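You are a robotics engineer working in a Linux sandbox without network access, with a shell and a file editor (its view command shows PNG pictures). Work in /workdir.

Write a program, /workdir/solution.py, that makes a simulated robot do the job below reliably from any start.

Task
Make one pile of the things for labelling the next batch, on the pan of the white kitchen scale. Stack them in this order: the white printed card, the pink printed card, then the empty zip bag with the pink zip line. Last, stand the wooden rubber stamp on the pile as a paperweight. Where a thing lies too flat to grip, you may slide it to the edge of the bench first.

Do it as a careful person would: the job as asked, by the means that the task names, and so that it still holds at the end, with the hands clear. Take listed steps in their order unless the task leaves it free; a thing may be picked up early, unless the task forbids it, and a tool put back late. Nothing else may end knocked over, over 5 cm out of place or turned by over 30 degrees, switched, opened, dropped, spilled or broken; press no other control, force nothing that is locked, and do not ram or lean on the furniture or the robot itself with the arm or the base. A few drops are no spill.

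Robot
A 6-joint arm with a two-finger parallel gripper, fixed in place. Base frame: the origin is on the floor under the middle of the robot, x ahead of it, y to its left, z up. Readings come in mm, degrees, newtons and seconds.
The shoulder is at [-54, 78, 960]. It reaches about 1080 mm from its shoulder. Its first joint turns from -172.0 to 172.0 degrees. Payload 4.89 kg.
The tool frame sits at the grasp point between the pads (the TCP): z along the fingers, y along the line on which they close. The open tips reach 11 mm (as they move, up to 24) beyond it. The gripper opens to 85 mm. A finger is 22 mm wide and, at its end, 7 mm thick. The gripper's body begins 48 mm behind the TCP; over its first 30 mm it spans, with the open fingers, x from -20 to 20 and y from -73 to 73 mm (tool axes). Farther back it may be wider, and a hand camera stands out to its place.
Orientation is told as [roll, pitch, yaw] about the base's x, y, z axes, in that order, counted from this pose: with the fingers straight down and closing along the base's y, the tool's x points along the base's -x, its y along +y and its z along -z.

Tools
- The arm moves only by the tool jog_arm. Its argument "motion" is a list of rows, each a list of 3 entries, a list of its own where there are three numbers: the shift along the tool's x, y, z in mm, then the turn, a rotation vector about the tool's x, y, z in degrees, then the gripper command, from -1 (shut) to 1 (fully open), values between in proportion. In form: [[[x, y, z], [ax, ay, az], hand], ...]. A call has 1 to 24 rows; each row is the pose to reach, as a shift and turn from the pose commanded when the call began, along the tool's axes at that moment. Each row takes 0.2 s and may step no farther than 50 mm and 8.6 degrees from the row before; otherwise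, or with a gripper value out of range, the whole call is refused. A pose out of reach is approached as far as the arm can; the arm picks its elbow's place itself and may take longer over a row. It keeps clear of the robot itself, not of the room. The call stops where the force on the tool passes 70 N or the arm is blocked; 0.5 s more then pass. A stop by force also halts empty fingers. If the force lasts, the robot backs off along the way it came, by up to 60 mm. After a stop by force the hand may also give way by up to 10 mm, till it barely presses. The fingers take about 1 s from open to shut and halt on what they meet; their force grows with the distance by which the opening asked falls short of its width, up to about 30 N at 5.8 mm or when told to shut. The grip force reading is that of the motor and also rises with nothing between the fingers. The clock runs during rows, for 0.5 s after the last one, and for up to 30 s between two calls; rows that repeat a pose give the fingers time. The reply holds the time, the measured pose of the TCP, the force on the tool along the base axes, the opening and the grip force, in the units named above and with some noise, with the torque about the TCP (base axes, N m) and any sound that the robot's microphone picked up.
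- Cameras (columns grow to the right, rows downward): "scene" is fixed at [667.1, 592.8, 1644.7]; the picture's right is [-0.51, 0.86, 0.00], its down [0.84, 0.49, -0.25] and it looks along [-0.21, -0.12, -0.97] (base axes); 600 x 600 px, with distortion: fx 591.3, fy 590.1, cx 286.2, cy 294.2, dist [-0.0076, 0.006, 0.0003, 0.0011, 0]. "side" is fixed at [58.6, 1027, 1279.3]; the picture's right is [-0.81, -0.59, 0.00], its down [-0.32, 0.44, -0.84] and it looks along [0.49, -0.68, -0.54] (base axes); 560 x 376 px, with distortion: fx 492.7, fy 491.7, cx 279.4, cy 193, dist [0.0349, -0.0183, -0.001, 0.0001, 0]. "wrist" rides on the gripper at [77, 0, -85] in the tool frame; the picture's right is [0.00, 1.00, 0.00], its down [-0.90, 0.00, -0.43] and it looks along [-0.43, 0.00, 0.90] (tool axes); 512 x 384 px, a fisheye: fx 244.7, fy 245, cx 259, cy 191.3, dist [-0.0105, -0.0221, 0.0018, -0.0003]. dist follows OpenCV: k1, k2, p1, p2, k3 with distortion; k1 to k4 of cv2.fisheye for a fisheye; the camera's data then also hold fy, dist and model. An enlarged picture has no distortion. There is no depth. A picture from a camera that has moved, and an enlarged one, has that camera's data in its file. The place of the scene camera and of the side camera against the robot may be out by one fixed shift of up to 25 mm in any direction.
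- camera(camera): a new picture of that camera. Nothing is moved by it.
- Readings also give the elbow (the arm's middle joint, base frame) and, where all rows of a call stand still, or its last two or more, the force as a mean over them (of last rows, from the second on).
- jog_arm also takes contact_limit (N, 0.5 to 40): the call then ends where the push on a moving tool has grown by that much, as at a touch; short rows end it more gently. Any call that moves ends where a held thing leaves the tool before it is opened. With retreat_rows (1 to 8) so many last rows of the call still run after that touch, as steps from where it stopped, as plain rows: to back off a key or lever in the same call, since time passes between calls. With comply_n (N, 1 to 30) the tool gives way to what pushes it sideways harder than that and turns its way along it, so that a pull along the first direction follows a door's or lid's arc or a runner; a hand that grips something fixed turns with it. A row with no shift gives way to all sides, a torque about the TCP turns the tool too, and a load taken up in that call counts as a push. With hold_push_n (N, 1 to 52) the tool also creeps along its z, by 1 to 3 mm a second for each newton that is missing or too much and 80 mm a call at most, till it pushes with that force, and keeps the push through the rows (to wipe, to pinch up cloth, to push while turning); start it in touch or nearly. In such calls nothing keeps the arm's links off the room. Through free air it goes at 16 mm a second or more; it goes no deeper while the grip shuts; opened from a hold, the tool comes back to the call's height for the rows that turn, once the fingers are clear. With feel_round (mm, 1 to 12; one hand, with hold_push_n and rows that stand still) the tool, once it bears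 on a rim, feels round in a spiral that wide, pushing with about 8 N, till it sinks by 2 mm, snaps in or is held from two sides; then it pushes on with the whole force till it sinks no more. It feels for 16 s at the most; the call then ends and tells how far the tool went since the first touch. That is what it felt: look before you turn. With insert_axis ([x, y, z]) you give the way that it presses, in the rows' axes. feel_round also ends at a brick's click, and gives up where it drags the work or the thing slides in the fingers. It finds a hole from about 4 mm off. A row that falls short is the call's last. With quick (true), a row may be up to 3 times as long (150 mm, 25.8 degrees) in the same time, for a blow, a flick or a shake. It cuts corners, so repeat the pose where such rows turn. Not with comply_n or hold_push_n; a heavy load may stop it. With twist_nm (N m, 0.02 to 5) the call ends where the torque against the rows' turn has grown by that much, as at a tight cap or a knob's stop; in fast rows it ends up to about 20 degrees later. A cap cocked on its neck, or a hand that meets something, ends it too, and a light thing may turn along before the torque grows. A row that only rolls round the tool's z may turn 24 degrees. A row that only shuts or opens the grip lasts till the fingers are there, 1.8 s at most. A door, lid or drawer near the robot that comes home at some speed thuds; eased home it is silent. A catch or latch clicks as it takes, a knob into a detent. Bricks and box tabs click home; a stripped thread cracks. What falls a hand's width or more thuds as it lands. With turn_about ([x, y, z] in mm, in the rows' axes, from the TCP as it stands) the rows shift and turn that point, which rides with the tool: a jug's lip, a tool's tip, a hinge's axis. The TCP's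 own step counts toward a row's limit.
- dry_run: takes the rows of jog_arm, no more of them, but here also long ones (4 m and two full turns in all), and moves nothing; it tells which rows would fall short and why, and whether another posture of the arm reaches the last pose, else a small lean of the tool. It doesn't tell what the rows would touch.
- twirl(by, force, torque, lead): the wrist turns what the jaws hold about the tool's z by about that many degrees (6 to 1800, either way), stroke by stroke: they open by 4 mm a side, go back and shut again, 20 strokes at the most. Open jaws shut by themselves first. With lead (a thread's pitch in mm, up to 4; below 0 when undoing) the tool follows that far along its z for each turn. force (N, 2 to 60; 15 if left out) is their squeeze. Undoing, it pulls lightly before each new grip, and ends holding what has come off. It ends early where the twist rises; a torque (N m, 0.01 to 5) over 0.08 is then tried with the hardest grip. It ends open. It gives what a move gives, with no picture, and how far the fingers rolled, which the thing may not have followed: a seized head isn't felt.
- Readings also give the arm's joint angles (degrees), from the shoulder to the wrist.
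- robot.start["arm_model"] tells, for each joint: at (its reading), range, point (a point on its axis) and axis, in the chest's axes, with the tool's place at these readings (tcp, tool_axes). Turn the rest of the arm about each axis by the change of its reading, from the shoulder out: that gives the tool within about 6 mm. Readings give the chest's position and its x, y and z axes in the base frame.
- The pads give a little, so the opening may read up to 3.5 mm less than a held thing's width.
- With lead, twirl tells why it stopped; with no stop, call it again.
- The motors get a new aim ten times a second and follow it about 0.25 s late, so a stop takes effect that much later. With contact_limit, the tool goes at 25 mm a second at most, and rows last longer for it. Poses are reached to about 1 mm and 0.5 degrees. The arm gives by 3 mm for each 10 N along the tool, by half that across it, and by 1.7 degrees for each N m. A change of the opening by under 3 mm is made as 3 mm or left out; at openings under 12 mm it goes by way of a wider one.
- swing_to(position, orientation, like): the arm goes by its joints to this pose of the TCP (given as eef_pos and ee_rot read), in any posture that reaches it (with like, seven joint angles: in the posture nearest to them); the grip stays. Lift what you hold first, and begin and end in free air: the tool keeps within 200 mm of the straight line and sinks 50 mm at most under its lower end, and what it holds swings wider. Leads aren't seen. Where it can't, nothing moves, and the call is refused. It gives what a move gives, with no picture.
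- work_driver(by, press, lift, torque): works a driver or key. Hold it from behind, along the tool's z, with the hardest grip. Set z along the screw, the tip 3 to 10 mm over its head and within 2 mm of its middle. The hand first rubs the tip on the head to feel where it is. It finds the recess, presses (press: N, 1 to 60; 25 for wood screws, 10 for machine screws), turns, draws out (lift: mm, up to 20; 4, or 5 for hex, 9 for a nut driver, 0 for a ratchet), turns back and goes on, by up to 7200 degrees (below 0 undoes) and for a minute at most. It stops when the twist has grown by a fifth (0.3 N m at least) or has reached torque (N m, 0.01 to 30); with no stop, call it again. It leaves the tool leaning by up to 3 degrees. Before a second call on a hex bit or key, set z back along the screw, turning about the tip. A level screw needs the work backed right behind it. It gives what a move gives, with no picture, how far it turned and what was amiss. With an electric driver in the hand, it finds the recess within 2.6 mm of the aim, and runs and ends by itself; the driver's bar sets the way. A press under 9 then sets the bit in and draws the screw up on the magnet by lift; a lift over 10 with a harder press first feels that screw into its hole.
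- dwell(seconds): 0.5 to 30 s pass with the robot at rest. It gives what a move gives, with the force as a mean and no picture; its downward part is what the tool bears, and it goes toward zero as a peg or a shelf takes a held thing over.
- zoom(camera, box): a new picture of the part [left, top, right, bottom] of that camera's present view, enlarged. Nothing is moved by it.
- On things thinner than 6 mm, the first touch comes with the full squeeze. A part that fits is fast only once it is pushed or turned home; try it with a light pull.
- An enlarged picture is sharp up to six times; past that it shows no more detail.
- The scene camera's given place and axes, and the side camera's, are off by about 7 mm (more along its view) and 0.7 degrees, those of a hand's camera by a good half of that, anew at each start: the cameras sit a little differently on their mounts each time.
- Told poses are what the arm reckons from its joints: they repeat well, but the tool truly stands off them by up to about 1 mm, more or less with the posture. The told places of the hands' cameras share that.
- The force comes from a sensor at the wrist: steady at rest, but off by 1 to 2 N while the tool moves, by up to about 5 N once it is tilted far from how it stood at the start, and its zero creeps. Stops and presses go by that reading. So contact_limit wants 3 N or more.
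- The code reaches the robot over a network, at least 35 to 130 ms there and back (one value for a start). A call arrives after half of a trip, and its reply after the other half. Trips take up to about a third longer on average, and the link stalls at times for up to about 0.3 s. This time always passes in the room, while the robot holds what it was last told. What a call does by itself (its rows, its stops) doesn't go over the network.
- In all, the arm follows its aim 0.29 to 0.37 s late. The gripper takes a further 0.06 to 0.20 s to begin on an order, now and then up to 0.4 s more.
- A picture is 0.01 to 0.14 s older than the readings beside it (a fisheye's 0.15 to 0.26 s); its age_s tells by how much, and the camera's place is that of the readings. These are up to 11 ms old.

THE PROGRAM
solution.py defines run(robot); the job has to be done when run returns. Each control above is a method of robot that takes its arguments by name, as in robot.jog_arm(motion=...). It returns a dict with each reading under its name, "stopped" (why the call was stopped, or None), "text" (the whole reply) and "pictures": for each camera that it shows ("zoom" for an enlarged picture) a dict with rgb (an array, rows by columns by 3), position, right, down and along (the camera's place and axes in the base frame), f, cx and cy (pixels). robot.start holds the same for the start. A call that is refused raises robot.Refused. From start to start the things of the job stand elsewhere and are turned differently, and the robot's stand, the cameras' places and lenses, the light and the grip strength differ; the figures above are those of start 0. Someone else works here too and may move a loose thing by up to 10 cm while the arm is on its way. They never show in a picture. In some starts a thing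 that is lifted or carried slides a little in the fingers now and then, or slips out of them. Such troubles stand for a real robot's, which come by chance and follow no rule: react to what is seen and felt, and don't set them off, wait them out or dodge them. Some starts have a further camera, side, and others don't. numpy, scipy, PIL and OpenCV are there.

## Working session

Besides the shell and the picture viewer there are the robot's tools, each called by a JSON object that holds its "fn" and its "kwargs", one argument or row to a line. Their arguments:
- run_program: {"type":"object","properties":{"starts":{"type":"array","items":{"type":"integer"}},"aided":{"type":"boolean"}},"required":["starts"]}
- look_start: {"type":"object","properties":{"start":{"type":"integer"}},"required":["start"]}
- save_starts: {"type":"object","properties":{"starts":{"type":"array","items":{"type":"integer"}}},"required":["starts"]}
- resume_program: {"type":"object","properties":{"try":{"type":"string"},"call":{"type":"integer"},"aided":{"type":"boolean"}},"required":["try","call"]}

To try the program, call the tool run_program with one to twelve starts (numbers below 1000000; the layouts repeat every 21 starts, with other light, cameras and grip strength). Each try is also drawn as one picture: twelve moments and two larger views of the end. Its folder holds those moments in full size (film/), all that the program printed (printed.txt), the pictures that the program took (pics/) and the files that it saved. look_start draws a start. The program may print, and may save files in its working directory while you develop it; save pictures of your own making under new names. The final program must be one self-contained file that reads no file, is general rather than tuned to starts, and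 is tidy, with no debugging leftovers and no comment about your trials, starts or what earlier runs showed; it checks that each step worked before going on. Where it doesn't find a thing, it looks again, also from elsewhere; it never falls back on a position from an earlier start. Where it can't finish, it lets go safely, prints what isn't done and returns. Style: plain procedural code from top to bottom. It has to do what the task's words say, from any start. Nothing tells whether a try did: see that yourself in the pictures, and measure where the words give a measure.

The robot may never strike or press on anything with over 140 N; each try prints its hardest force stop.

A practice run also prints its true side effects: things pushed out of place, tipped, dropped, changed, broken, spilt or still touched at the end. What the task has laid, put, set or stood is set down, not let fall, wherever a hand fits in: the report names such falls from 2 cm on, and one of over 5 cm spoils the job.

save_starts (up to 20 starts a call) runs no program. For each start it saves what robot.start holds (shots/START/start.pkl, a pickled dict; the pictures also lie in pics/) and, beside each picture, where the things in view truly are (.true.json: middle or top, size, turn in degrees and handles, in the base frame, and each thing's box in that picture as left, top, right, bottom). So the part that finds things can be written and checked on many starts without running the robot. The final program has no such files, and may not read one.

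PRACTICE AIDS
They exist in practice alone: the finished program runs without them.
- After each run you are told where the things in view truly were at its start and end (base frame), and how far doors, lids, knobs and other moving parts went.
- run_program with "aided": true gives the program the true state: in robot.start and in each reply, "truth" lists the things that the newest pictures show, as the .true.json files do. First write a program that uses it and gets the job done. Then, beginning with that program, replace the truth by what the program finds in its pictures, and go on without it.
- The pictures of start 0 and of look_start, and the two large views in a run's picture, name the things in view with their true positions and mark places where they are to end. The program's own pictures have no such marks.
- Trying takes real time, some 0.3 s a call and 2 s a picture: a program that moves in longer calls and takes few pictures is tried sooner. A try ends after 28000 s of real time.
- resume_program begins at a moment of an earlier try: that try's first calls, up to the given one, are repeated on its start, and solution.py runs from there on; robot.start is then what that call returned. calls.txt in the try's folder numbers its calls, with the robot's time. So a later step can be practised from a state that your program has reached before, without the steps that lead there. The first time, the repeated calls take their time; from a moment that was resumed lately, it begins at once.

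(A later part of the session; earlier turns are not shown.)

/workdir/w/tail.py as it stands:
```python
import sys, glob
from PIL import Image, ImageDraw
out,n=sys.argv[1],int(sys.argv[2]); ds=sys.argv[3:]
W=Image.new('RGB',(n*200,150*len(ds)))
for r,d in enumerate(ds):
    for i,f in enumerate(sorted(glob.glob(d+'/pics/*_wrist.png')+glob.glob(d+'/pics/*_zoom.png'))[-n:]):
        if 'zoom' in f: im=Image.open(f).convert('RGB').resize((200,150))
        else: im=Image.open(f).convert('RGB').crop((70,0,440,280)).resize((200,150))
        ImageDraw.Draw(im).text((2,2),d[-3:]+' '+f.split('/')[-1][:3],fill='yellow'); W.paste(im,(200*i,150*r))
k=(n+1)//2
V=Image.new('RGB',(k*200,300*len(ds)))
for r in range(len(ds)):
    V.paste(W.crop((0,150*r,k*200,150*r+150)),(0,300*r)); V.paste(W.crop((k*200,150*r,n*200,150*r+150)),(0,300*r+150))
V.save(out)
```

View /tmp/tl.png

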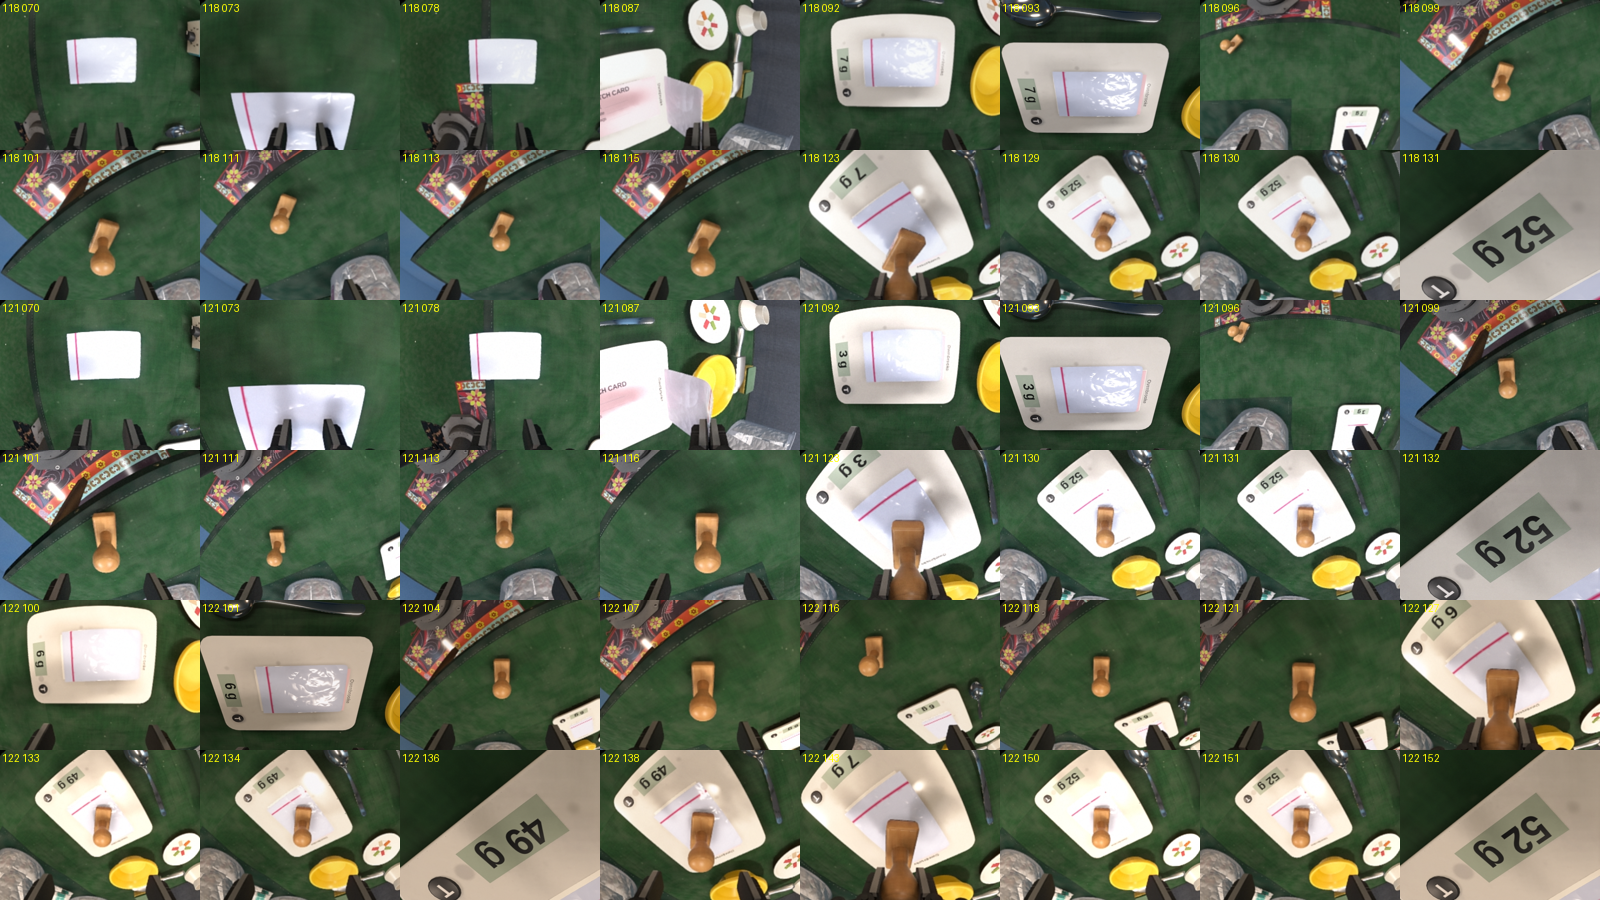

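{"fn": "run_program", "kwargs": {
  "starts": [210,211,212,213,214,215,216,217,218,219,220],
  "aided": false
}}

```text
start 210: the program ran to its end; ended at 163 s after 92 calls; force stops 0; side effects: none; picture: runs/036_start210/film.png
truly, at the start (base frame, mm): spare white card middle [490.0, 660.0, 722.0], its own corners [[429.0, 618.0, 720.0], [556.0, 627.0, 720.0], [551.0, 702.0, 720.0], [424.0, 693.0, 720.0]], 100% lying open; kitchen scale pan top [773.0, 495.0, 738.0], turned -90.0 degrees; batch card middle [490.0, 560.0, 722.0], its own corners [[427.0, 522.0, 720.0], [553.0, 522.0, 720.0], [553.0, 598.0, 720.0], [427.0, 598.0, 720.0]], 100% lying open; large zip bag middle [508.0, 780.0, 721.0], its own corners [[574.0, 740.0, 721.0], [571.0, 825.0, 721.0], [446.0, 820.0, 720.0], [449.0, 735.0, 720.0]], 100% lying open; rubber stamp middle [524.0, 339.0, 759.0], turned -33.0 degrees; mixed cracker bag middle [682.0, 188.0, 908.0], turned -110.0 degrees; mixed cracker bag middle [663.0, 121.0, 886.0], turned -76.0 degrees; mixed cracker bag middle [674.0, 181.0, 851.0], turned -123.0 degrees; mixed cracker bag middle [724.0, 187.0, 914.0], turned -171.0 degrees; mixed cracker bag middle [692.0, 157.0, 860.0], turned -78.0 degrees; mixed cracker bag middle [720.0, 129.0, 908.0], turned -90.0 degrees; mixed cracker bag middle [750.0, 232.0, 887.0], turned -167.0 degrees; mixed cracker bag middle [722.0, 97.0, 918.0], turned 154.0 degrees; mixed cracker bag middle [674.0, 108.0, 821.0], turned -83.0 degrees; mixed cracker bag middle [729.0, 224.0, 827.0], turned -142.0 degrees; mixed cracker bag middle [723.0, 147.0, 818.0], turned -142.0 degrees
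truly, at the end (base frame, mm): spare white card middle [777.0, 495.0, 739.0], its own corners [[714.0, 456.0, 739.0], [841.0, 457.0, 738.0], [840.0, 533.0, 738.0], [713.0, 532.0, 738.0]], 100% lying open; kitchen scale pan top [773.0, 495.0, 738.0], turned -90.0 degrees; batch card middle [778.0, 494.0, 739.0], its own corners [[715.0, 456.0, 739.0], [842.0, 456.0, 739.0], [842.0, 532.0, 739.0], [715.0, 532.0, 739.0]], 100% lying open; large zip bag middle [769.0, 494.0, 740.0], its own corners [[834.0, 452.0, 740.0], [833.0, 537.0, 740.0], [708.0, 536.0, 739.0], [709.0, 451.0, 740.0]], 100% lying open; rubber stamp middle [771.0, 493.0, 779.0], turned -30.0 degrees; kitchen scale middle [755.0, 495.0, 729.0], turned -90.0 degrees; kitchen scale tare button middle [669.0, 440.0, 739.0], slid to -0.0 (shut 0.0, open 2.0); spoon middle [755.0, 620.0, 729.0], turned 178.0 degrees; small yellow bowl middle [965.0, 475.0, 744.0], turned 0.0 degrees; mixed cracker bag middle [750.0, 232.0, 887.0], turned -167.0 degrees; mixed cracker bag middle [821.0, 219.0, 890.0], turned 145.0 degrees; mixed cracker bag middle [729.0, 224.0, 827.0], turned -142.0 degrees; cream cracker middle [956.0, 635.0, 727.0], turned 180.0 degrees; red cracker middle [968.0, 615.0, 727.0], turned -120.0 degrees; mixed cracker bag middle [794.0, 220.0, 820.0], turned 154.0 degrees; mixed cracker bag middle [724.0, 187.0, 914.0], turned -171.0 degrees
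truly, parts that move: sealer timer dial turns from -120 (shut) to 120 (open) degrees: -85.7 at the start, -85.7 to -85.7 on the way, -85.7 at the end; sealer arm turns from -22 (shut) to 0 (open) degrees: -22 at the start, -22 to -22 on the way, -22 at the end; kitchen scale tare button slides from 0 (shut) to 2 (open) mm: -0 at the start, -0 to -0 on the way, -0 at the end
Done: the white card, the pink card and the zip bag lie on the pan, under the stamp.
The scale shows 52 g.

start 211: the program ran to its end; ended at 172 s after 92 calls; force stops 0; side effects: none; picture: runs/036_start211/film.png
truly, at the start (base frame, mm): spare white card middle [540.0, 560.0, 722.0], its own corners [[479.0, 518.0, 720.0], [606.0, 527.0, 720.0], [601.0, 602.0, 720.0], [474.0, 593.0, 720.0]], 100% lying open; kitchen scale pan top [823.0, 395.0, 738.0], turned -90.0 degrees; batch card middle [540.0, 460.0, 722.0], its own corners [[477.0, 422.0, 720.0], [603.0, 422.0, 720.0], [603.0, 498.0, 720.0], [477.0, 498.0, 720.0]], 100% lying open; large zip bag middle [558.0, 680.0, 721.0], its own corners [[624.0, 640.0, 721.0], [621.0, 725.0, 721.0], [496.0, 720.0, 720.0], [499.0, 635.0, 720.0]], 100% lying open; rubber stamp middle [513.0, 246.0, 759.0], turned 26.0 degrees; mixed cracker bag middle [759.0, -40.0, 873.0], turned -40.0 degrees; mixed cracker bag middle [713.0, 21.0, 886.0], turned -76.0 degrees; mixed cracker bag middle [772.0, -3.0, 918.0], turned 154.0 degrees; mixed cracker bag middle [823.0, -51.0, 900.0], turned 60.0 degrees; mixed cracker bag middle [770.0, 29.0, 908.0], turned -90.0 degrees; mixed cracker bag middle [774.0, -44.0, 823.0], turned -24.0 degrees; mixed cracker bag middle [724.0, 8.0, 821.0], turned -83.0 degrees; mixed cracker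 bag middle [821.0, 8.0, 907.0], turned 4.0 degrees; mixed cracker bag middle [742.0, 57.0, 860.0], turned -78.0 degrees; mixed cracker bag middle [779.0, 34.0, 889.0], turned 152.0 degrees; mixed cracker bag middle [843.0, -58.0, 860.0], turned -162.0 degrees
truly, at the end (base frame, mm): spare white card middle [826.0, 394.0, 739.0], its own corners [[763.0, 355.0, 739.0], [890.0, 357.0, 738.0], [889.0, 433.0, 738.0], [762.0, 431.0, 738.0]], 100% lying open; kitchen scale pan top [823.0, 395.0, 738.0], turned -90.0 degrees; batch card middle [825.0, 394.0, 739.0], its own corners [[762.0, 355.0, 739.0], [889.0, 357.0, 739.0], [888.0, 433.0, 739.0], [761.0, 431.0, 739.0]], 100% lying open; large zip bag middle [817.0, 393.0, 740.0], its own corners [[882.0, 350.0, 740.0], [883.0, 435.0, 740.0], [758.0, 436.0, 740.0], [757.0, 351.0, 740.0]], 100% lying open; rubber stamp middle [823.0, 396.0, 779.0], turned 24.0 degrees; kitchen scale middle [805.0, 395.0, 729.0], turned -90.0 degrees; kitchen scale tare button middle [719.0, 340.0, 739.0], slid to -0.0 (shut 0.0, open 2.0); spoon middle [805.0, 520.0, 729.0], turned 178.0 degrees; small yellow bowl middle [1015.0, 375.0, 744.0], turned 0.0 degrees; mixed cracker bag middle [800.0, 132.0, 887.0], turned -167.0 degrees; mixed cracker bag middle [871.0, 119.0, 890.0], turned 145.0 degrees; mixed cracker bag middle [779.0, 124.0, 827.0], turned -142.0 degrees; cream cracker middle [1006.0, 535.0, 727.0], turned 180.0 degrees; red cracker middle [1018.0, 515.0, 727.0], turned -120.0 degrees; mixed cracker bag middle [844.0, 120.0, 820.0], turned 154.0 degrees; mixed cracker bag middle [774.0, 87.0, 914.0], turned -171.0 degrees
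truly, parts that move: sealer timer dial turns from -120 (shut) to 120 (open) degrees: -85.7 at the start, -85.7 to -85.7 on the way, -85.7 at the end; sealer arm turns from -22 (shut) to 0 (open) degrees: -22 at the start, -22 to -22 on the way, -22 at the end; kitchen scale tare button slides from 0 (shut) to 2 (open) mm: -0 at the start, -0 to -0 on the way, -0 at the end
Done: the white card, the pink card and the zip bag lie on the pan, under the stamp.
The scale shows 52 g.

start 212: the program ran to its end; ended at 167 s after 92 calls; force stops 0; side effects: none; picture: runs/036_start212/film.png
truly, at the start (base frame, mm): spare white card middle [490.0, 560.0, 722.0], its own corners [[429.0, 518.0, 720.0], [556.0, 527.0, 720.0], [551.0, 602.0, 720.0], [424.0, 593.0, 720.0]], 100% lying open; kitchen scale pan top [773.0, 395.0, 738.0], turned -90.0 degrees; batch card middle [490.0, 460.0, 722.0], its own corners [[427.0, 422.0, 720.0], [553.0, 422.0, 720.0], [553.0, 498.0, 720.0], [427.0, 498.0, 720.0]], 100% lying open; large zip bag middle [508.0, 680.0, 721.0], its own corners [[574.0, 640.0, 721.0], [571.0, 725.0, 721.0], [446.0, 720.0, 720.0], [449.0, 635.0, 720.0]], 100% lying open; rubber stamp middle [583.0, 294.0, 759.0], turned 79.0 degrees; kitchen scale tare button middle [669.0, 340.0, 739.0], slid to -0.0 (shut 0.0, open 2.0); mixed cracker bag middle [682.0, 88.0, 908.0], turned -110.0 degrees; mixed cracker bag middle [674.0, 81.0, 851.0], turned -123.0 degrees
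truly, at the end (base frame, mm): spare white card middle [774.0, 394.0, 739.0], its own corners [[710.0, 356.0, 739.0], [837.0, 355.0, 738.0], [838.0, 431.0, 738.0], [711.0, 432.0, 738.0]], 100% lying open; kitchen scale pan top [773.0, 395.0, 738.0], turned -90.0 degrees; batch card middle [776.0, 394.0, 739.0], its own corners [[713.0, 354.0, 739.0], [840.0, 357.0, 739.0], [839.0, 433.0, 739.0], [712.0, 430.0, 739.0]], 100% lying open; large zip bag middle [768.0, 394.0, 740.0], its own corners [[833.0, 351.0, 740.0], [833.0, 436.0, 740.0], [708.0, 437.0, 740.0], [708.0, 352.0, 740.0]], 100% lying open; rubber stamp middle [772.0, 395.0, 779.0], turned 78.0 degrees; kitchen scale middle [755.0, 395.0, 729.0], turned -90.0 degrees; kitchen scale tare button middle [669.0, 340.0, 739.0], slid to -0.0 (shut 0.0, open 2.0); spoon middle [755.0, 520.0, 729.0], turned 178.0 degrees; small yellow bowl middle [965.0, 375.0, 744.0], turned 0.0 degrees; mixed cracker bag middle [750.0, 132.0, 887.0], turned -167.0 degrees; mixed cracker bag middle [821.0, 119.0, 890.0], turned 145.0 degrees; mixed cracker bag middle [729.0, 124.0, 827.0], turned -142.0 degrees; cream cracker middle [956.0, 535.0, 727.0], turned 180.0 degrees; red cracker middle [968.0, 515.0, 727.0], turned -120.0 degrees; mixed cracker bag middle [794.0, 120.0, 820.0], turned 154.0 degrees; mixed cracker bag middle [724.0, 87.0, 914.0], turned -171.0 degrees
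truly, parts that move: kitchen scale tare button slides from 0 (shut) to 2 (open) mm: -0 at the start, -0 to -0 on the way, -0 at the end; sealer timer dial turns from -120 (shut) to 120 (open) degrees: -85.7 at the start, -85.7 to -85.7 on the way, -85.7 at the end; sealer arm turns from -22 (shut) to 0 (open) degrees: -22 at the start, -22 to -22 on the way, -22 at the end
Done: the white card, the pink card and the zip bag lie on the pan, under the stamp.
The scale shows 52 g.

start 213: the program ran to its end; ended at 176 s after 95 calls; force stops 0; side effects: none; picture: runs/036_start213/film.png
truly, at the start (base frame, mm): spare white card middle [490.0, 610.0, 722.0], its own corners [[429.0, 568.0, 720.0], [556.0, 577.0, 720.0], [551.0, 652.0, 720.0], [424.0, 643.0, 720.0]], 100% lying open; kitchen scale pan top [773.0, 445.0, 738.0], turned -90.0 degrees; batch card middle [490.0, 510.0, 722.0], its own corners [[427.0, 472.0, 720.0], [553.0, 472.0, 720.0], [553.0, 548.0, 720.0], [427.0, 548.0, 720.0]], 100% lying open; large zip bag middle [508.0, 730.0, 721.0], its own corners [[574.0, 690.0, 721.0], [571.0, 775.0, 721.0], [446.0, 770.0, 720.0], [449.0, 685.0, 720.0]], 100% lying open; rubber stamp middle [471.0, 101.0, 759.0], turned 129.0 degrees; mixed cracker bag middle [663.0, 71.0, 886.0], turned -76.0 degrees; mixed cracker bag middle [709.0, 10.0, 873.0], turned -40.0 degrees; mixed cracker bag middle [722.0, 47.0, 918.0], turned 154.0 degrees; mixed cracker bag middle [674.0, 58.0, 821.0], turned -83.0 degrees; mixed cracker bag middle [720.0, 79.0, 908.0], turned -90.0 degrees; mixed cracker bag middle [724.0, 6.0, 823.0], turned -24.0 degrees; mixed cracker bag middle [773.0, -1.0, 900.0], turned 60.0 degrees; mixed cracker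 bag middle [692.0, 107.0, 860.0], turned -78.0 degrees; mixed cracker bag middle [682.0, 138.0, 908.0], turned -110.0 degrees; mixed cracker bag middle [674.0, 131.0, 851.0], turned -123.0 degrees; mixed cracker bag middle [729.0, 84.0, 889.0], turned 152.0 degrees
truly, at the end (base frame, mm): spare white card middle [777.0, 443.0, 739.0], its own corners [[714.0, 404.0, 739.0], [841.0, 406.0, 738.0], [840.0, 482.0, 738.0], [713.0, 480.0, 738.0]], 100% lying open; kitchen scale pan top [773.0, 445.0, 738.0], turned -90.0 degrees; batch card middle [776.0, 444.0, 739.0], its own corners [[712.0, 407.0, 739.0], [839.0, 406.0, 739.0], [839.0, 482.0, 739.0], [713.0, 483.0, 739.0]], 100% lying open; large zip bag middle [770.0, 444.0, 740.0], its own corners [[834.0, 402.0, 740.0], [835.0, 487.0, 741.0], [710.0, 487.0, 739.0], [709.0, 402.0, 740.0]], 100% lying open; rubber stamp middle [774.0, 445.0, 779.0], turned 135.0 degrees; kitchen scale middle [755.0, 445.0, 729.0], turned -90.0 degrees; kitchen scale tare button middle [669.0, 390.0, 739.0], slid to -0.0 (shut 0.0, open 2.0); spoon middle [755.0, 570.0, 729.0], turned 178.0 degrees; small yellow bowl middle [965.0, 425.0, 744.0], turned 0.0 degrees; mixed cracker bag middle [750.0, 182.0, 887.0], turned -167.0 degrees; mixed cracker bag middle [821.0, 169.0, 890.0], turned 145.0 degrees; mixed cracker bag middle [729.0, 174.0, 827.0], turned -142.0 degrees; cream cracker middle [956.0, 585.0, 727.0], turned 180.0 degrees; red cracker middle [968.0, 565.0, 727.0], turned -120.0 degrees; mixed cracker bag middle [794.0, 170.0, 820.0], turned 154.0 degrees; orange cracker middle [968.0, 605.0, 727.0], turned 120.0 degrees
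truly, parts that move: sealer timer dial turns from -120 (shut) to 120 (open) degrees: -85.7 at the start, -85.7 to -85.7 on the way, -85.7 at the end; sealer arm turns from -22 (shut) to 0 (open) degrees: -22 at the start, -22 to -22 on the way, -22 at the end; kitchen scale tare button slides from 0 (shut) to 2 (open) mm: -0 at the start, -0 to -0 on the way, -0 at the end
Done: the white card, the pink card and the zip bag lie on the pan, under the stamp.
The scale shows 52 g.

start 214: the program ran to its end; ended at 160 s after 92 calls; force stops 0; side effects: none; picture: runs/036_start214/film.png
truly, at the start (base frame, mm): spare white card middle [440.0, 610.0, 722.0], its own corners [[379.0, 568.0, 720.0], [506.0, 577.0, 720.0], [501.0, 652.0, 720.0], [374.0, 643.0, 720.0]], 100% lying open; kitchen scale pan top [723.0, 445.0, 738.0], turned -90.0 degrees; batch card middle [440.0, 510.0, 722.0], its own corners [[377.0, 472.0, 720.0], [503.0, 472.0, 720.0], [503.0, 548.0, 720.0], [377.0, 548.0, 720.0]], 100% lying open; large zip bag middle [458.0, 730.0, 721.0], its own corners [[524.0, 690.0, 721.0], [521.0, 775.0, 721.0], [396.0, 770.0, 720.0], [399.0, 685.0, 720.0]], 100% lying open; rubber stamp middle [407.0, 330.0, 759.0], turned 118.0 degrees; mixed cracker bag middle [672.0, 47.0, 918.0], turned 154.0 degrees; mixed cracker bag middle [670.0, 79.0, 908.0], turned -90.0 degrees; mixed cracker bag middle [613.0, 71.0, 886.0], turned -76.0 degrees; mixed cracker bag middle [659.0, 10.0, 873.0], turned -40.0 degrees; mixed cracker bag middle [723.0, -1.0, 900.0], turned 60.0 degrees; mixed cracker bag middle [721.0, 58.0, 907.0], turned 4.0 degrees; mixed cracker bag middle [679.0, 84.0, 889.0], turned 152.0 degrees; mixed cracker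 bag middle [632.0, 138.0, 908.0], turned -110.0 degrees; mixed cracker bag middle [674.0, 137.0, 914.0], turned -171.0 degrees; mixed cracker bag middle [642.0, 107.0, 860.0], turned -78.0 degrees; mixed cracker bag middle [758.0, 60.0, 917.0], turned 144.0 degrees
truly, at the end (base frame, mm): spare white card middle [726.0, 444.0, 739.0], its own corners [[663.0, 406.0, 739.0], [790.0, 407.0, 738.0], [789.0, 483.0, 738.0], [662.0, 482.0, 738.0]], 100% lying open; kitchen scale pan top [723.0, 445.0, 738.0], turned -90.0 degrees; batch card middle [727.0, 445.0, 739.0], its own corners [[663.0, 407.0, 739.0], [790.0, 407.0, 739.0], [791.0, 483.0, 739.0], [664.0, 483.0, 739.0]], 100% lying open; large zip bag middle [721.0, 444.0, 740.0], its own corners [[786.0, 402.0, 740.0], [785.0, 487.0, 741.0], [661.0, 487.0, 740.0], [661.0, 402.0, 740.0]], 100% lying open; rubber stamp middle [722.0, 446.0, 779.0], turned 118.0 degrees; kitchen scale middle [705.0, 445.0, 729.0], turned -90.0 degrees; kitchen scale tare button middle [619.0, 390.0, 739.0], slid to -0.0 (shut 0.0, open 2.0); spoon middle [705.0, 570.0, 729.0], turned 178.0 degrees; small yellow bowl middle [915.0, 425.0, 744.0], turned 0.0 degrees; mixed cracker bag middle [700.0, 182.0, 887.0], turned -167.0 degrees; mixed cracker bag middle [771.0, 169.0, 890.0], turned 145.0 degrees; cream cracker middle [906.0, 585.0, 727.0], turned 180.0 degrees; mixed cracker bag middle [679.0, 174.0, 827.0], turned -142.0 degrees; red cracker middle [918.0, 565.0, 727.0], turned -120.0 degrees; mixed cracker bag middle [744.0, 170.0, 820.0], turned 154.0 degrees; orange cracker middle [918.0, 605.0, 727.0], turned 120.0 degrees
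truly, parts that move: sealer timer dial turns from -120 (shut) to 120 (open) degrees: -85.7 at the start, -85.7 to -85.7 on the way, -85.7 at the end; sealer arm turns from -22 (shut) to 0 (open) degrees: -22 at the start, -22 to -22 on the way, -22 at the end; kitchen scale tare button slides from 0 (shut) to 2 (open) mm: -0 at the start, -0 to -0 on the way, -0 at the end
Done: the white card, the pink card and the zip bag lie on the pan, under the stamp.
The scale shows 52 g.

start 215: the program ran to its end; ended at 164 s after 93 calls; force stops 0; side effects: none; picture: runs/036_start215/film.png
truly, at the start (base frame, mm): spare white card middle [490.0, 560.0, 722.0], its own corners [[429.0, 518.0, 720.0], [556.0, 527.0, 720.0], [551.0, 602.0, 720.0], [424.0, 593.0, 720.0]], 100% lying open; kitchen scale pan top [773.0, 395.0, 738.0], turned -90.0 degrees; batch card middle [490.0, 460.0, 722.0], its own corners [[427.0, 422.0, 720.0], [553.0, 422.0, 720.0], [553.0, 498.0, 720.0], [427.0, 498.0, 720.0]], 100% lying open; large zip bag middle [508.0, 680.0, 721.0], its own corners [[574.0, 640.0, 721.0], [571.0, 725.0, 721.0], [446.0, 720.0, 720.0], [449.0, 635.0, 720.0]], 100% lying open; rubber stamp middle [495.0, 220.0, 759.0], turned -40.0 degrees; mixed cracker bag middle [682.0, 88.0, 908.0], turned -110.0 degrees; mixed cracker bag middle [674.0, 81.0, 851.0], turned -123.0 degrees; mixed cracker bag middle [724.0, 87.0, 914.0], turned -171.0 degrees; mixed cracker bag middle [663.0, 21.0, 886.0], turned -76.0 degrees; mixed cracker bag middle [692.0, 57.0, 860.0], turned -78.0 degrees; mixed cracker bag middle [750.0, 132.0, 887.0], turned -167.0 degrees; mixed cracker bag middle [720.0, 29.0, 908.0], turned -90.0 degrees; mixed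 cracker bag middle [729.0, 124.0, 827.0], turned -142.0 degrees; mixed cracker bag middle [729.0, 34.0, 889.0], turned 152.0 degrees; mixed cracker bag middle [722.0, -3.0, 918.0], turned 154.0 degrees; mixed cracker bag middle [723.0, 47.0, 818.0], turned -142.0 degrees
truly, at the end (base frame, mm): spare white card middle [777.0, 395.0, 739.0], its own corners [[714.0, 356.0, 739.0], [841.0, 358.0, 738.0], [840.0, 434.0, 738.0], [713.0, 432.0, 738.0]], 100% lying open; kitchen scale pan top [773.0, 395.0, 738.0], turned -90.0 degrees; batch card middle [775.0, 396.0, 739.0], its own corners [[711.0, 358.0, 739.0], [838.0, 358.0, 739.0], [838.0, 434.0, 739.0], [711.0, 434.0, 739.0]], 100% lying open; large zip bag middle [769.0, 396.0, 740.0], its own corners [[834.0, 354.0, 740.0], [834.0, 439.0, 741.0], [709.0, 438.0, 740.0], [710.0, 353.0, 740.0]], 100% lying open; rubber stamp middle [774.0, 396.0, 779.0], turned -42.0 degrees; kitchen scale middle [755.0, 395.0, 729.0], turned -90.0 degrees; kitchen scale tare button middle [669.0, 340.0, 739.0], slid to -0.0 (shut 0.0, open 2.0); spoon middle [755.0, 520.0, 729.0], turned 178.0 degrees; small yellow bowl middle [965.0, 375.0, 744.0], turned 0.0 degrees; mixed cracker bag middle [750.0, 132.0, 887.0], turned -167.0 degrees; cream cracker middle [956.0, 535.0, 727.0], turned 180.0 degrees; mixed cracker bag middle [821.0, 119.0, 890.0], turned 145.0 degrees; mixed cracker bag middle [729.0, 124.0, 827.0], turned -142.0 degrees; red cracker middle [968.0, 515.0, 727.0], turned -120.0 degrees; mixed cracker bag middle [794.0, 120.0, 820.0], turned 154.0 degrees; orange cracker middle [968.0, 555.0, 727.0], turned 120.0 degrees
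truly, parts that move: sealer arm turns from -22 (shut) to 0 (open) degrees: -22 at the start, -22 to -22 on the way, -22 at the end; sealer timer dial turns from -120 (shut) to 120 (open) degrees: -85.7 at the start, -85.7 to -85.7 on the way, -85.7 at the end; kitchen scale tare button slides from 0 (shut) to 2 (open) mm: -0 at the start, -0 to -0 on the way, -0 at the end
Done: the white card, the pink card and the zip bag lie on the pan, under the stamp.
The scale shows 52 g.

start 216: the program ran to its end; ended at 161 s after 93 calls; force stops 0; side effects: none; picture: runs/036_start216/film.png
truly, at the start (base frame, mm): spare white card middle [440.0, 610.0, 722.0], its own corners [[379.0, 568.0, 720.0], [506.0, 577.0, 720.0], [501.0, 652.0, 720.0], [374.0, 643.0, 720.0]], 100% lying open; kitchen scale pan top [723.0, 445.0, 738.0], turned -90.0 degrees; batch card middle [440.0, 510.0, 722.0], its own corners [[377.0, 472.0, 720.0], [503.0, 472.0, 720.0], [503.0, 548.0, 720.0], [377.0, 548.0, 720.0]], 100% lying open; large zip bag middle [458.0, 730.0, 721.0], its own corners [[524.0, 690.0, 721.0], [521.0, 775.0, 721.0], [396.0, 770.0, 720.0], [399.0, 685.0, 720.0]], 100% lying open; rubber stamp middle [384.0, 262.0, 759.0], turned -38.0 degrees; mixed cracker bag middle [632.0, 138.0, 908.0], turned -110.0 degrees; mixed cracker bag middle [624.0, 131.0, 851.0], turned -123.0 degrees; mixed cracker bag middle [613.0, 71.0, 886.0], turned -76.0 degrees; mixed cracker bag middle [674.0, 137.0, 914.0], turned -171.0 degrees; mixed cracker bag middle [642.0, 107.0, 860.0], turned -78.0 degrees; mixed cracker bag middle [700.0, 182.0, 887.0], turned -167.0 degrees; mixed cracker bag middle [670.0, 79.0, 908.0], turned -90.0 degrees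; mixed cracker bag middle [679.0, 174.0, 827.0], turned -142.0 degrees; kitchen scale tare button middle [619.0, 390.0, 739.0], slid to -0.0 (shut 0.0, open 2.0); mixed cracker bag middle [679.0, 84.0, 889.0], turned 152.0 degrees; mixed cracker bag middle [647.0, 153.0, 770.0], turned -136.0 degrees
truly, at the end (base frame, mm): spare white card middle [723.0, 444.0, 739.0], its own corners [[659.0, 406.0, 739.0], [786.0, 405.0, 738.0], [786.0, 481.0, 738.0], [659.0, 482.0, 738.0]], 100% lying open; kitchen scale pan top [723.0, 445.0, 738.0], turned -90.0 degrees; batch card middle [726.0, 445.0, 739.0], its own corners [[663.0, 406.0, 739.0], [790.0, 408.0, 739.0], [789.0, 484.0, 739.0], [662.0, 482.0, 739.0]], 100% lying open; large zip bag middle [718.0, 445.0, 740.0], its own corners [[783.0, 403.0, 740.0], [782.0, 488.0, 741.0], [657.0, 487.0, 740.0], [658.0, 402.0, 740.0]], 100% lying open; rubber stamp middle [724.0, 445.0, 779.0], turned -40.0 degrees; kitchen scale middle [705.0, 445.0, 729.0], turned -90.0 degrees; kitchen scale tare button middle [619.0, 390.0, 739.0], slid to -0.0 (shut 0.0, open 2.0); spoon middle [705.0, 570.0, 729.0], turned 178.0 degrees; mixed cracker bag middle [700.0, 182.0, 887.0], turned -167.0 degrees; small yellow bowl middle [915.0, 425.0, 744.0], turned 0.0 degrees; mixed cracker bag middle [771.0, 169.0, 890.0], turned 145.0 degrees; mixed cracker bag middle [679.0, 174.0, 827.0], turned -142.0 degrees; cream cracker middle [906.0, 585.0, 727.0], turned 180.0 degrees; red cracker middle [918.0, 565.0, 727.0], turned -120.0 degrees; mixed cracker bag middle [744.0, 170.0, 820.0], turned 154.0 degrees; mixed cracker bag middle [674.0, 137.0, 914.0], turned -171.0 degrees
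truly, parts that move: kitchen scale tare button slides from 0 (shut) to 2 (open) mm: -0 at the start, -0 to -0 on the way, -0 at the end; sealer timer dial turns from -120 (shut) to 120 (open) degrees: -85.7 at the start, -85.7 to -85.7 on the way, -85.7 at the end; sealer arm turns from -22 (shut) to 0 (open) degrees: -22 at the start, -22 to -22 on the way, -22 at the end
Done: the white card, the pink card and the zip bag lie on the pan, under the stamp.
The scale shows 52 g.

start 217: the program ran to its end; ended at 169 s after 92 calls; force stops 0; side effects: none; picture: runs/036_start217/film.png
truly, at the start (base frame, mm): spare white card middle [540.0, 560.0, 722.0], its own corners [[479.0, 518.0, 720.0], [606.0, 527.0, 720.0], [601.0, 602.0, 720.0], [474.0, 593.0, 720.0]], 100% lying open; kitchen scale pan top [823.0, 395.0, 738.0], turned -90.0 degrees; batch card middle [540.0, 460.0, 722.0], its own corners [[477.0, 422.0, 720.0], [603.0, 422.0, 720.0], [603.0, 498.0, 720.0], [477.0, 498.0, 720.0]], 100% lying open; large zip bag middle [558.0, 680.0, 721.0], its own corners [[624.0, 640.0, 721.0], [621.0, 725.0, 721.0], [496.0, 720.0, 720.0], [499.0, 635.0, 720.0]], 100% lying open; rubber stamp middle [668.0, 264.0, 759.0], turned -131.0 degrees
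truly, at the end (base frame, mm): spare white card middle [821.0, 394.0, 739.0], its own corners [[758.0, 356.0, 739.0], [885.0, 357.0, 738.0], [884.0, 433.0, 738.0], [757.0, 432.0, 738.0]], 100% lying open; kitchen scale pan top [823.0, 395.0, 738.0], turned -90.0 degrees; batch card middle [827.0, 393.0, 739.0], its own corners [[763.0, 356.0, 739.0], [890.0, 355.0, 739.0], [890.0, 431.0, 739.0], [763.0, 432.0, 739.0]], 100% lying open; large zip bag middle [820.0, 392.0, 740.0], its own corners [[883.0, 348.0, 739.0], [886.0, 433.0, 740.0], [761.0, 436.0, 740.0], [762.0, 351.0, 741.0]], 100% lying open; rubber stamp middle [823.0, 396.0, 779.0], turned -132.0 degrees; kitchen scale middle [805.0, 395.0, 729.0], turned -90.0 degrees; kitchen scale tare button middle [719.0, 340.0, 739.0], slid to -0.0 (shut 0.0, open 2.0); spoon middle [805.0, 520.0, 729.0], turned 178.0 degrees; small yellow bowl middle [1015.0, 375.0, 744.0], turned 0.0 degrees; mixed cracker bag middle [800.0, 132.0, 887.0], turned -167.0 degrees; mixed cracker bag middle [871.0, 119.0, 890.0], turned 145.0 degrees; mixed cracker bag middle [779.0, 124.0, 827.0], turned -142.0 degrees; cream cracker middle [1006.0, 535.0, 727.0], turned 180.0 degrees; red cracker middle [1018.0, 515.0, 727.0], turned -120.0 degrees; mixed cracker bag middle [844.0, 120.0, 820.0], turned 154.0 degrees; mixed cracker bag middle [774.0, 87.0, 914.0], turned -171.0 degrees
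truly, parts that move: sealer arm turns from -22 (shut) to 0 (open) degrees: -22 at the start, -22 to -22 on the way, -22 at the end; sealer timer dial turns from -120 (shut) to 120 (open) degrees: -85.7 at the start, -85.7 to -85.7 on the way, -85.7 at the end; kitchen scale tare button slides from 0 (shut) to 2 (open) mm: -0 at the start, -0 to -0 on the way, -0 at the end
Done: the white card, the pink card and the zip bag lie on the pan, under the stamp.
The scale shows 52 g.

start 218: the program ran to its end; ended at 187 s after 111 calls; force stops 0; side effects: none; picture: runs/036_start218/film.png
truly, at the start (base frame, mm): spare white card middle [440.0, 560.0, 722.0], its own corners [[379.0, 518.0, 720.0], [506.0, 527.0, 720.0], [501.0, 602.0, 720.0], [374.0, 593.0, 720.0]], 100% lying open; kitchen scale pan top [723.0, 395.0, 738.0], turned -90.0 degrees; batch card middle [440.0, 460.0, 722.0], its own corners [[377.0, 422.0, 720.0], [503.0, 422.0, 720.0], [503.0, 498.0, 720.0], [377.0, 498.0, 720.0]], 100% lying open; large zip bag middle [458.0, 680.0, 721.0], its own corners [[524.0, 640.0, 721.0], [521.0, 725.0, 721.0], [396.0, 720.0, 720.0], [399.0, 635.0, 720.0]], 100% lying open; rubber stamp middle [490.0, 212.0, 759.0], turned 175.0 degrees; kitchen scale tare button middle [619.0, 340.0, 739.0], slid to -0.0 (shut 0.0, open 2.0); spoon middle [705.0, 520.0, 729.0], turned 178.0 degrees; kitchen scale middle [705.0, 395.0, 729.0], turned -90.0 degrees; sealer timer dial middle [623.0, 745.0, 743.0], turned to -85.7 degrees (shut -120.0, open 120.0); mixed cracker bag middle [632.0, 88.0, 908.0], turned -110.0 degrees; mixed cracker bag middle [700.0, 132.0, 887.0], turned -167.0 degrees; mixed cracker bag middle [679.0, 124.0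, 827.0], turned -142.0 degrees; mixed cracker bag middle [624.0, 81.0, 851.0], turned -123.0 degrees; mixed cracker bag middle [674.0, 87.0, 914.0], turned -171.0 degrees; mixed cracker bag middle [647.0, 103.0, 770.0], turned -136.0 degrees
truly, at the end (base frame, mm): spare white card middle [726.0, 395.0, 739.0], its own corners [[663.0, 357.0, 738.0], [790.0, 358.0, 738.0], [789.0, 434.0, 738.0], [662.0, 433.0, 738.0]], 100% lying open; kitchen scale pan top [723.0, 395.0, 738.0], turned -90.0 degrees; batch card middle [725.0, 394.0, 739.0], its own corners [[661.0, 357.0, 739.0], [788.0, 355.0, 739.0], [789.0, 431.0, 739.0], [662.0, 432.0, 739.0]], 100% lying open; large zip bag middle [718.0, 394.0, 740.0], its own corners [[783.0, 352.0, 740.0], [782.0, 437.0, 740.0], [658.0, 436.0, 740.0], [658.0, 351.0, 740.0]], 100% lying open; rubber stamp middle [723.0, 395.0, 779.0], turned -179.0 degrees; kitchen scale middle [705.0, 395.0, 729.0], turned -90.0 degrees; kitchen scale tare button middle [619.0, 340.0, 739.0], slid to -0.0 (shut 0.0, open 2.0); spoon middle [705.0, 520.0, 729.0], turned 178.0 degrees; mixed cracker bag middle [700.0, 132.0, 887.0], turned -167.0 degrees; small yellow bowl middle [915.0, 375.0, 744.0], turned 0.0 degrees; mixed cracker bag middle [771.0, 119.0, 890.0], turned 145.0 degrees; mixed cracker bag middle [679.0, 124.0, 827.0], turned -142.0 degrees; cream cracker middle [906.0, 535.0, 727.0], turned 180.0 degrees; red cracker middle [918.0, 515.0, 727.0], turned -120.0 degrees; mixed cracker bag middle [744.0, 120.0, 820.0], turned 154.0 degrees; mixed cracker bag middle [674.0, 87.0, 914.0], turned -171.0 degrees
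truly, parts that move: kitchen scale tare button slides from 0 (shut) to 2 (open) mm: -0 at the start, -0 to -0 on the way, -0 at the end; sealer timer dial turns from -120 (shut) to 120 (open) degrees: -85.7 at the start, -85.7 to -85.7 on the way, -85.7 at the end; sealer arm turns from -22 (shut) to 0 (open) degrees: -22 at the start, -22 to -22 on the way, -22 at the end
Done: the white card, the pink card and the zip bag lie on the pan, under the stamp.
The scale shows 52 g.

start 219: the program ran to its end; ended at 165 s after 92 calls; force stops 0; side effects: none; picture: runs/036_start219/film.png
truly, at the start (base frame, mm): spare white card middle [540.0, 560.0, 722.0], its own corners [[479.0, 518.0, 720.0], [606.0, 527.0, 720.0], [601.0, 602.0, 720.0], [474.0, 593.0, 720.0]], 100% lying open; kitchen scale pan top [823.0, 395.0, 738.0], turned -90.0 degrees; batch card middle [540.0, 460.0, 722.0], its own corners [[477.0, 422.0, 720.0], [603.0, 422.0, 720.0], [603.0, 498.0, 720.0], [477.0, 498.0, 720.0]], 100% lying open; large zip bag middle [558.0, 680.0, 721.0], its own corners [[624.0, 640.0, 721.0], [621.0, 725.0, 721.0], [496.0, 720.0, 720.0], [499.0, 635.0, 720.0]], 100% lying open; rubber stamp middle [568.0, 196.0, 759.0], turned 21.0 degrees; kitchen scale tare button middle [719.0, 340.0, 739.0], slid to -0.0 (shut 0.0, open 2.0)
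truly, at the end (base frame, mm): spare white card middle [825.0, 396.0, 739.0], its own corners [[762.0, 357.0, 739.0], [889.0, 359.0, 738.0], [887.0, 435.0, 738.0], [761.0, 433.0, 738.0]], 100% lying open; kitchen scale pan top [823.0, 395.0, 738.0], turned -90.0 degrees; batch card middle [826.0, 395.0, 739.0], its own corners [[762.0, 358.0, 739.0], [889.0, 355.0, 739.0], [891.0, 431.0, 739.0], [764.0, 434.0, 739.0]], 100% lying open; large zip bag middle [821.0, 396.0, 740.0], its own corners [[885.0, 354.0, 740.0], [885.0, 439.0, 741.0], [761.0, 439.0, 740.0], [760.0, 354.0, 740.0]], 100% lying open; rubber stamp middle [823.0, 395.0, 779.0], turned 25.0 degrees; kitchen scale middle [805.0, 395.0, 729.0], turned -90.0 degrees; kitchen scale tare button middle [719.0, 340.0, 739.0], slid to -0.0 (shut 0.0, open 2.0); spoon middle [805.0, 520.0, 729.0], turned 178.0 degrees; mixed cracker bag middle [800.0, 132.0, 887.0], turned -167.0 degrees; small yellow bowl middle [1015.0, 375.0, 744.0], turned 0.0 degrees; mixed cracker bag middle [779.0, 124.0, 827.0], turned -142.0 degrees; mixed cracker bag middle [871.0, 119.0, 890.0], turned 145.0 degrees; cream cracker middle [1006.0, 535.0, 727.0], turned 180.0 degrees; red cracker middle [1018.0, 515.0, 727.0], turned -120.0 degrees; mixed cracker bag middle [844.0, 120.0, 820.0], turned 154.0 degrees; mixed cracker bag middle [774.0, 87.0, 914.0], turned -171.0 degrees
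truly, parts that move: kitchen scale tare button slides from 0 (shut) to 2 (open) mm: -0 at the start, -0 to -0 on the way, -0 at the end; sealer arm turns from -22 (shut) to 0 (open) degrees: -22 at the start, -22 to -22 on the way, -22 at the end; sealer timer dial turns from -120 (shut) to 120 (open) degrees: -85.7 at the start, -85.7 to -85.7 on the way, -85.7 at the end
Done: the white card, the pink card and the zip bag lie on the pan, under the stamp.
The scale shows 52 g.

start 220: the program ran to its end; ended at 167 s after 93 calls; force stops 0; side effects: none; picture: runs/036_start220/film.png
truly, at the start (base frame, mm): spare white card middle [490.0, 610.0, 722.0], its own corners [[429.0, 568.0, 720.0], [556.0, 577.0, 720.0], [551.0, 652.0, 720.0], [424.0, 643.0, 720.0]], 100% lying open; kitchen scale pan top [773.0, 445.0, 738.0], turned -90.0 degrees; batch card middle [490.0, 510.0, 722.0], its own corners [[427.0, 472.0, 720.0], [553.0, 472.0, 720.0], [553.0, 548.0, 720.0], [427.0, 548.0, 720.0]], 100% lying open; large zip bag middle [508.0, 730.0, 721.0], its own corners [[574.0, 690.0, 721.0], [571.0, 775.0, 721.0], [446.0, 770.0, 720.0], [449.0, 685.0, 720.0]], 100% lying open; rubber stamp middle [566.0, 133.0, 759.0], turned -55.0 degrees
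truly, at the end (base frame, mm): spare white card middle [773.0, 444.0, 739.0], its own corners [[710.0, 406.0, 738.0], [837.0, 406.0, 738.0], [837.0, 482.0, 738.0], [710.0, 482.0, 738.0]], 100% lying open; kitchen scale pan top [773.0, 445.0, 738.0], turned -90.0 degrees; batch card middle [773.0, 446.0, 739.0], its own corners [[709.0, 408.0, 739.0], [836.0, 408.0, 739.0], [836.0, 484.0, 739.0], [709.0, 484.0, 739.0]], 100% lying open; large zip bag middle [769.0, 446.0, 740.0], its own corners [[835.0, 404.0, 739.0], [834.0, 489.0, 741.0], [709.0, 487.0, 740.0], [710.0, 402.0, 740.0]], 100% lying open; rubber stamp middle [776.0, 446.0, 779.0], turned -55.0 degrees; kitchen scale middle [755.0, 445.0, 729.0], turned -90.0 degrees; kitchen scale tare button middle [669.0, 390.0, 739.0], slid to -0.0 (shut 0.0, open 2.0); spoon middle [755.0, 570.0, 729.0], turned 178.0 degrees; small yellow bowl middle [965.0, 425.0, 744.0], turned 0.0 degrees; mixed cracker bag middle [750.0, 182.0, 887.0], turned -167.0 degrees; cream cracker middle [956.0, 585.0, 727.0], turned 180.0 degrees; red cracker middle [968.0, 565.0, 727.0], turned -120.0 degrees; mixed cracker bag middle [821.0, 169.0, 890.0], turned 145.0 degrees; mixed cracker bag middle [729.0, 174.0, 827.0], turned -142.0 degrees; mixed cracker bag middle [794.0, 170.0, 820.0], turned 154.0 degrees; orange cracker middle [968.0, 605.0, 727.0], turned 120.0 degrees
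truly, parts that move: sealer timer dial turns from -120 (shut) to 120 (open) degrees: -85.7 at the start, -85.7 to -85.7 on the way, -85.7 at the end; sealer arm turns from -22 (shut) to 0 (open) degrees: -22 at the start, -22 to -22 on the way, -22 at the end; kitchen scale tare button slides from 0 (shut) to 2 (open) mm: -0 at the start, -0 to -0 on the way, -0 at the end
Done: the white card, the pink card and the zip bag lie on the pan, under the stamp.
The scale shows 52 g.
```

```bash
cd /workdir && cmp w/sol.py solution.py
python w/tail.py /tmp/tl.png 16 runs/036_start218
python - <<'E'
import glob
from PIL import Image, ImageDraw
ds=sorted(glob.glob('runs/035_*')+glob.glob('runs/036_*'))
W=Image.new('RGB',(220*7,186*3))
for i,d in enumerate(ds):
    p=sorted(glob.glob(d+'/pics/*_wrist.png'))[-1]
    im=Image.open(p).convert('RGB').crop((110,0,370,220)).resize((220,186))
    ImageDraw.Draw(im).text((3,3),d[-3:],fill='yellow'); W.paste(im,(220*(i%7),186*(i//7)))
W.save('/tmp/ends.png')
E
for d in runs/035_* runs/036_*; do echo -n "${d: -3} "; awk '{printf substr($4,1,1)}' $d/calls.txt; echo; done
grep -n -i -E "open\(|truth|start [0-9]|trial|debug|\.save|imwrite" solution.py; python -m pyflakes solution.py 2>/dev/null; wc -l solution.py
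```

```text
116 jcjcjcjczzzjcjcjjcjjjcjjjjjcjjjczjcjjcjjjcjjjjjcjjjczjcjjcjjjcjjjjjjcjjjczjcjjcjcjjjjjcjjjjjccz
117 cjcjcjczzzjcjcjjcjjjcjjjjjcjjjczjcjjcjjjcjjjjjcjjjczjcjjcjjjcjjjjjjcjjjczjcjcjcjjjjjcjjjjjccz
118 jcjcjcjczzzjcjcjjcjjjcjjjjjcjjjczjcjjcjjjcjjjjjcjjjczjcjjcjjjcjjjjjjcjjjczjcjjcjcjjjjjjjcjcjcjjjjjcjjjjjccz
119 jcjcjcjczzzjcjcjjcjjjcjjjjjcjjjczjcjjcjjjcjjjjjcjjjczjcjjcjjjcjjjjjjcjjjczjjcjcjjjjcjjjjjccz
120 jcjcjcjczzzjcjcjjcjjjcjjjjjcjjjczjcjjcjjjcjjjjjcjjjczjcjjcjjjcjjjjjjcjjjczjjcjcjjjjjcjjjjjccz
121 jcjcjcjczzzjcjcjjcjjjcjjjjjcjjjczjcjjcjjjcjjjjjcjjjczjcjjcjjjcjjjjjjcjjjczjcjjcjcjjjjjjjcjcjcjjjjjcjjjjjccz
122 jcjcjcjczzzjcjcjjcjjjcjjcjjjcjjjjjcjjjczjcjjcjjjcjjjjjcjjjczjcjjcjjjcjjjjjjcjjjczjjcjcjjjjjjjcjcjcjjjjcjjjjjcczjcjjjjcjjjjjccz
123 jcjcjcjczzzjcjcjjcjjjcjjjjjcjjjczjcjjcjjjcjjjjjcjjjczjcjjcjjjcjjjjjjcjjjczjjcjcjjjjcjjjjjccz
124 jcjcjcjczzzjcjcjjcjjjcjjjjjcjjjczjcjjcjjjcjjjjjcjjjczjcjjcjjjcjjjjjjcjjjczjcjcjcjjjjjcjjjjjccz
125 jcjcjcjczzzjcjcjjcjjjcjjjjjcjjjczjcjjcjjjcjjjjjcjjjczjcjjcjjjcjjjjjjcjjjczjjcjcjjjjcjjjjjccz
210 jcjcjcjczzzjcjcjjcjjjcjjjjjcjjjczjcjjcjjjcjjjjjcjjjczjcjjcjjjcjjjjjjcjjjczjjcjcjjjjcjjjjjccz
211 jcjcjcjczzzjcjcjjcjjjcjjjjjcjjjczjcjjcjjjcjjjjjcjjjczjcjjcjjjcjjjjjjcjjjczjjcjcjjjjcjjjjjccz
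212 jcjcjcjczzzjcjcjjcjjjcjjjjjcjjjczjcjjcjjjcjjjjjcjjjczjcjjcjjjcjjjjjjcjjjczjjcjcjjjjcjjjjjccz
213 jcjcjcjczzzjcjcjjcjjjcjjjjjcjjjczjcjjcjjjcjjjjjcjjjczjcjjcjjjcjjjjjjcjjjczjcjjcjcjjjjjcjjjjjccz
214 jcjcjcjczzzjcjcjjcjjjcjjjjjcjjjczjcjjcjjjcjjjjjcjjjczjcjjcjjjcjjjjjjcjjjczjjcjcjjjjcjjjjjccz
215 jcjcjcjczzzjcjcjjcjjjcjjjjjcjjjczjcjjcjjjcjjjjjcjjjczjcjjcjjjcjjjjjjcjjjczjjcjcjjjjjcjjjjjccz
216 jcjcjcjczzzjcjcjjcjjjcjjjjjcjjjczjcjjcjjjcjjjjjcjjjczjcjjcjjjcjjjjjjcjjjczjjcjcjjjjjcjjjjjccz
217 jcjcjcjczzzjcjcjjcjjjcjjjjjcjjjczjcjjcjjjcjjjjjcjjjczjcjjcjjjcjjjjjjcjjjczjjcjcjjjjcjjjjjccz
218 jcjcjcjczzzjcjcjjcjjjcjjcjjjcjjjjjcjjjczjcjjcjjjcjjjjjcjjjczjcjjcjjjcjjjjjjcjjjczjjcjcjjjjjjjcjcjcjjjjcjjjjjccz
219 jcjcjcjczzzjcjcjjcjjjcjjjjjcjjjczjcjjcjjjcjjjjjcjjjczjcjjcjjjcjjjjjjcjjjczjjcjcjjjjcjjjjjccz
220 cjcjcjczzzjcjcjjcjjjcjjjjjcjjjczjcjjcjjjcjjjjjcjjjczjcjjcjjjcjjjjjjcjjjczjcjcjcjjjjjcjjjjjccz
984 solution.py
```

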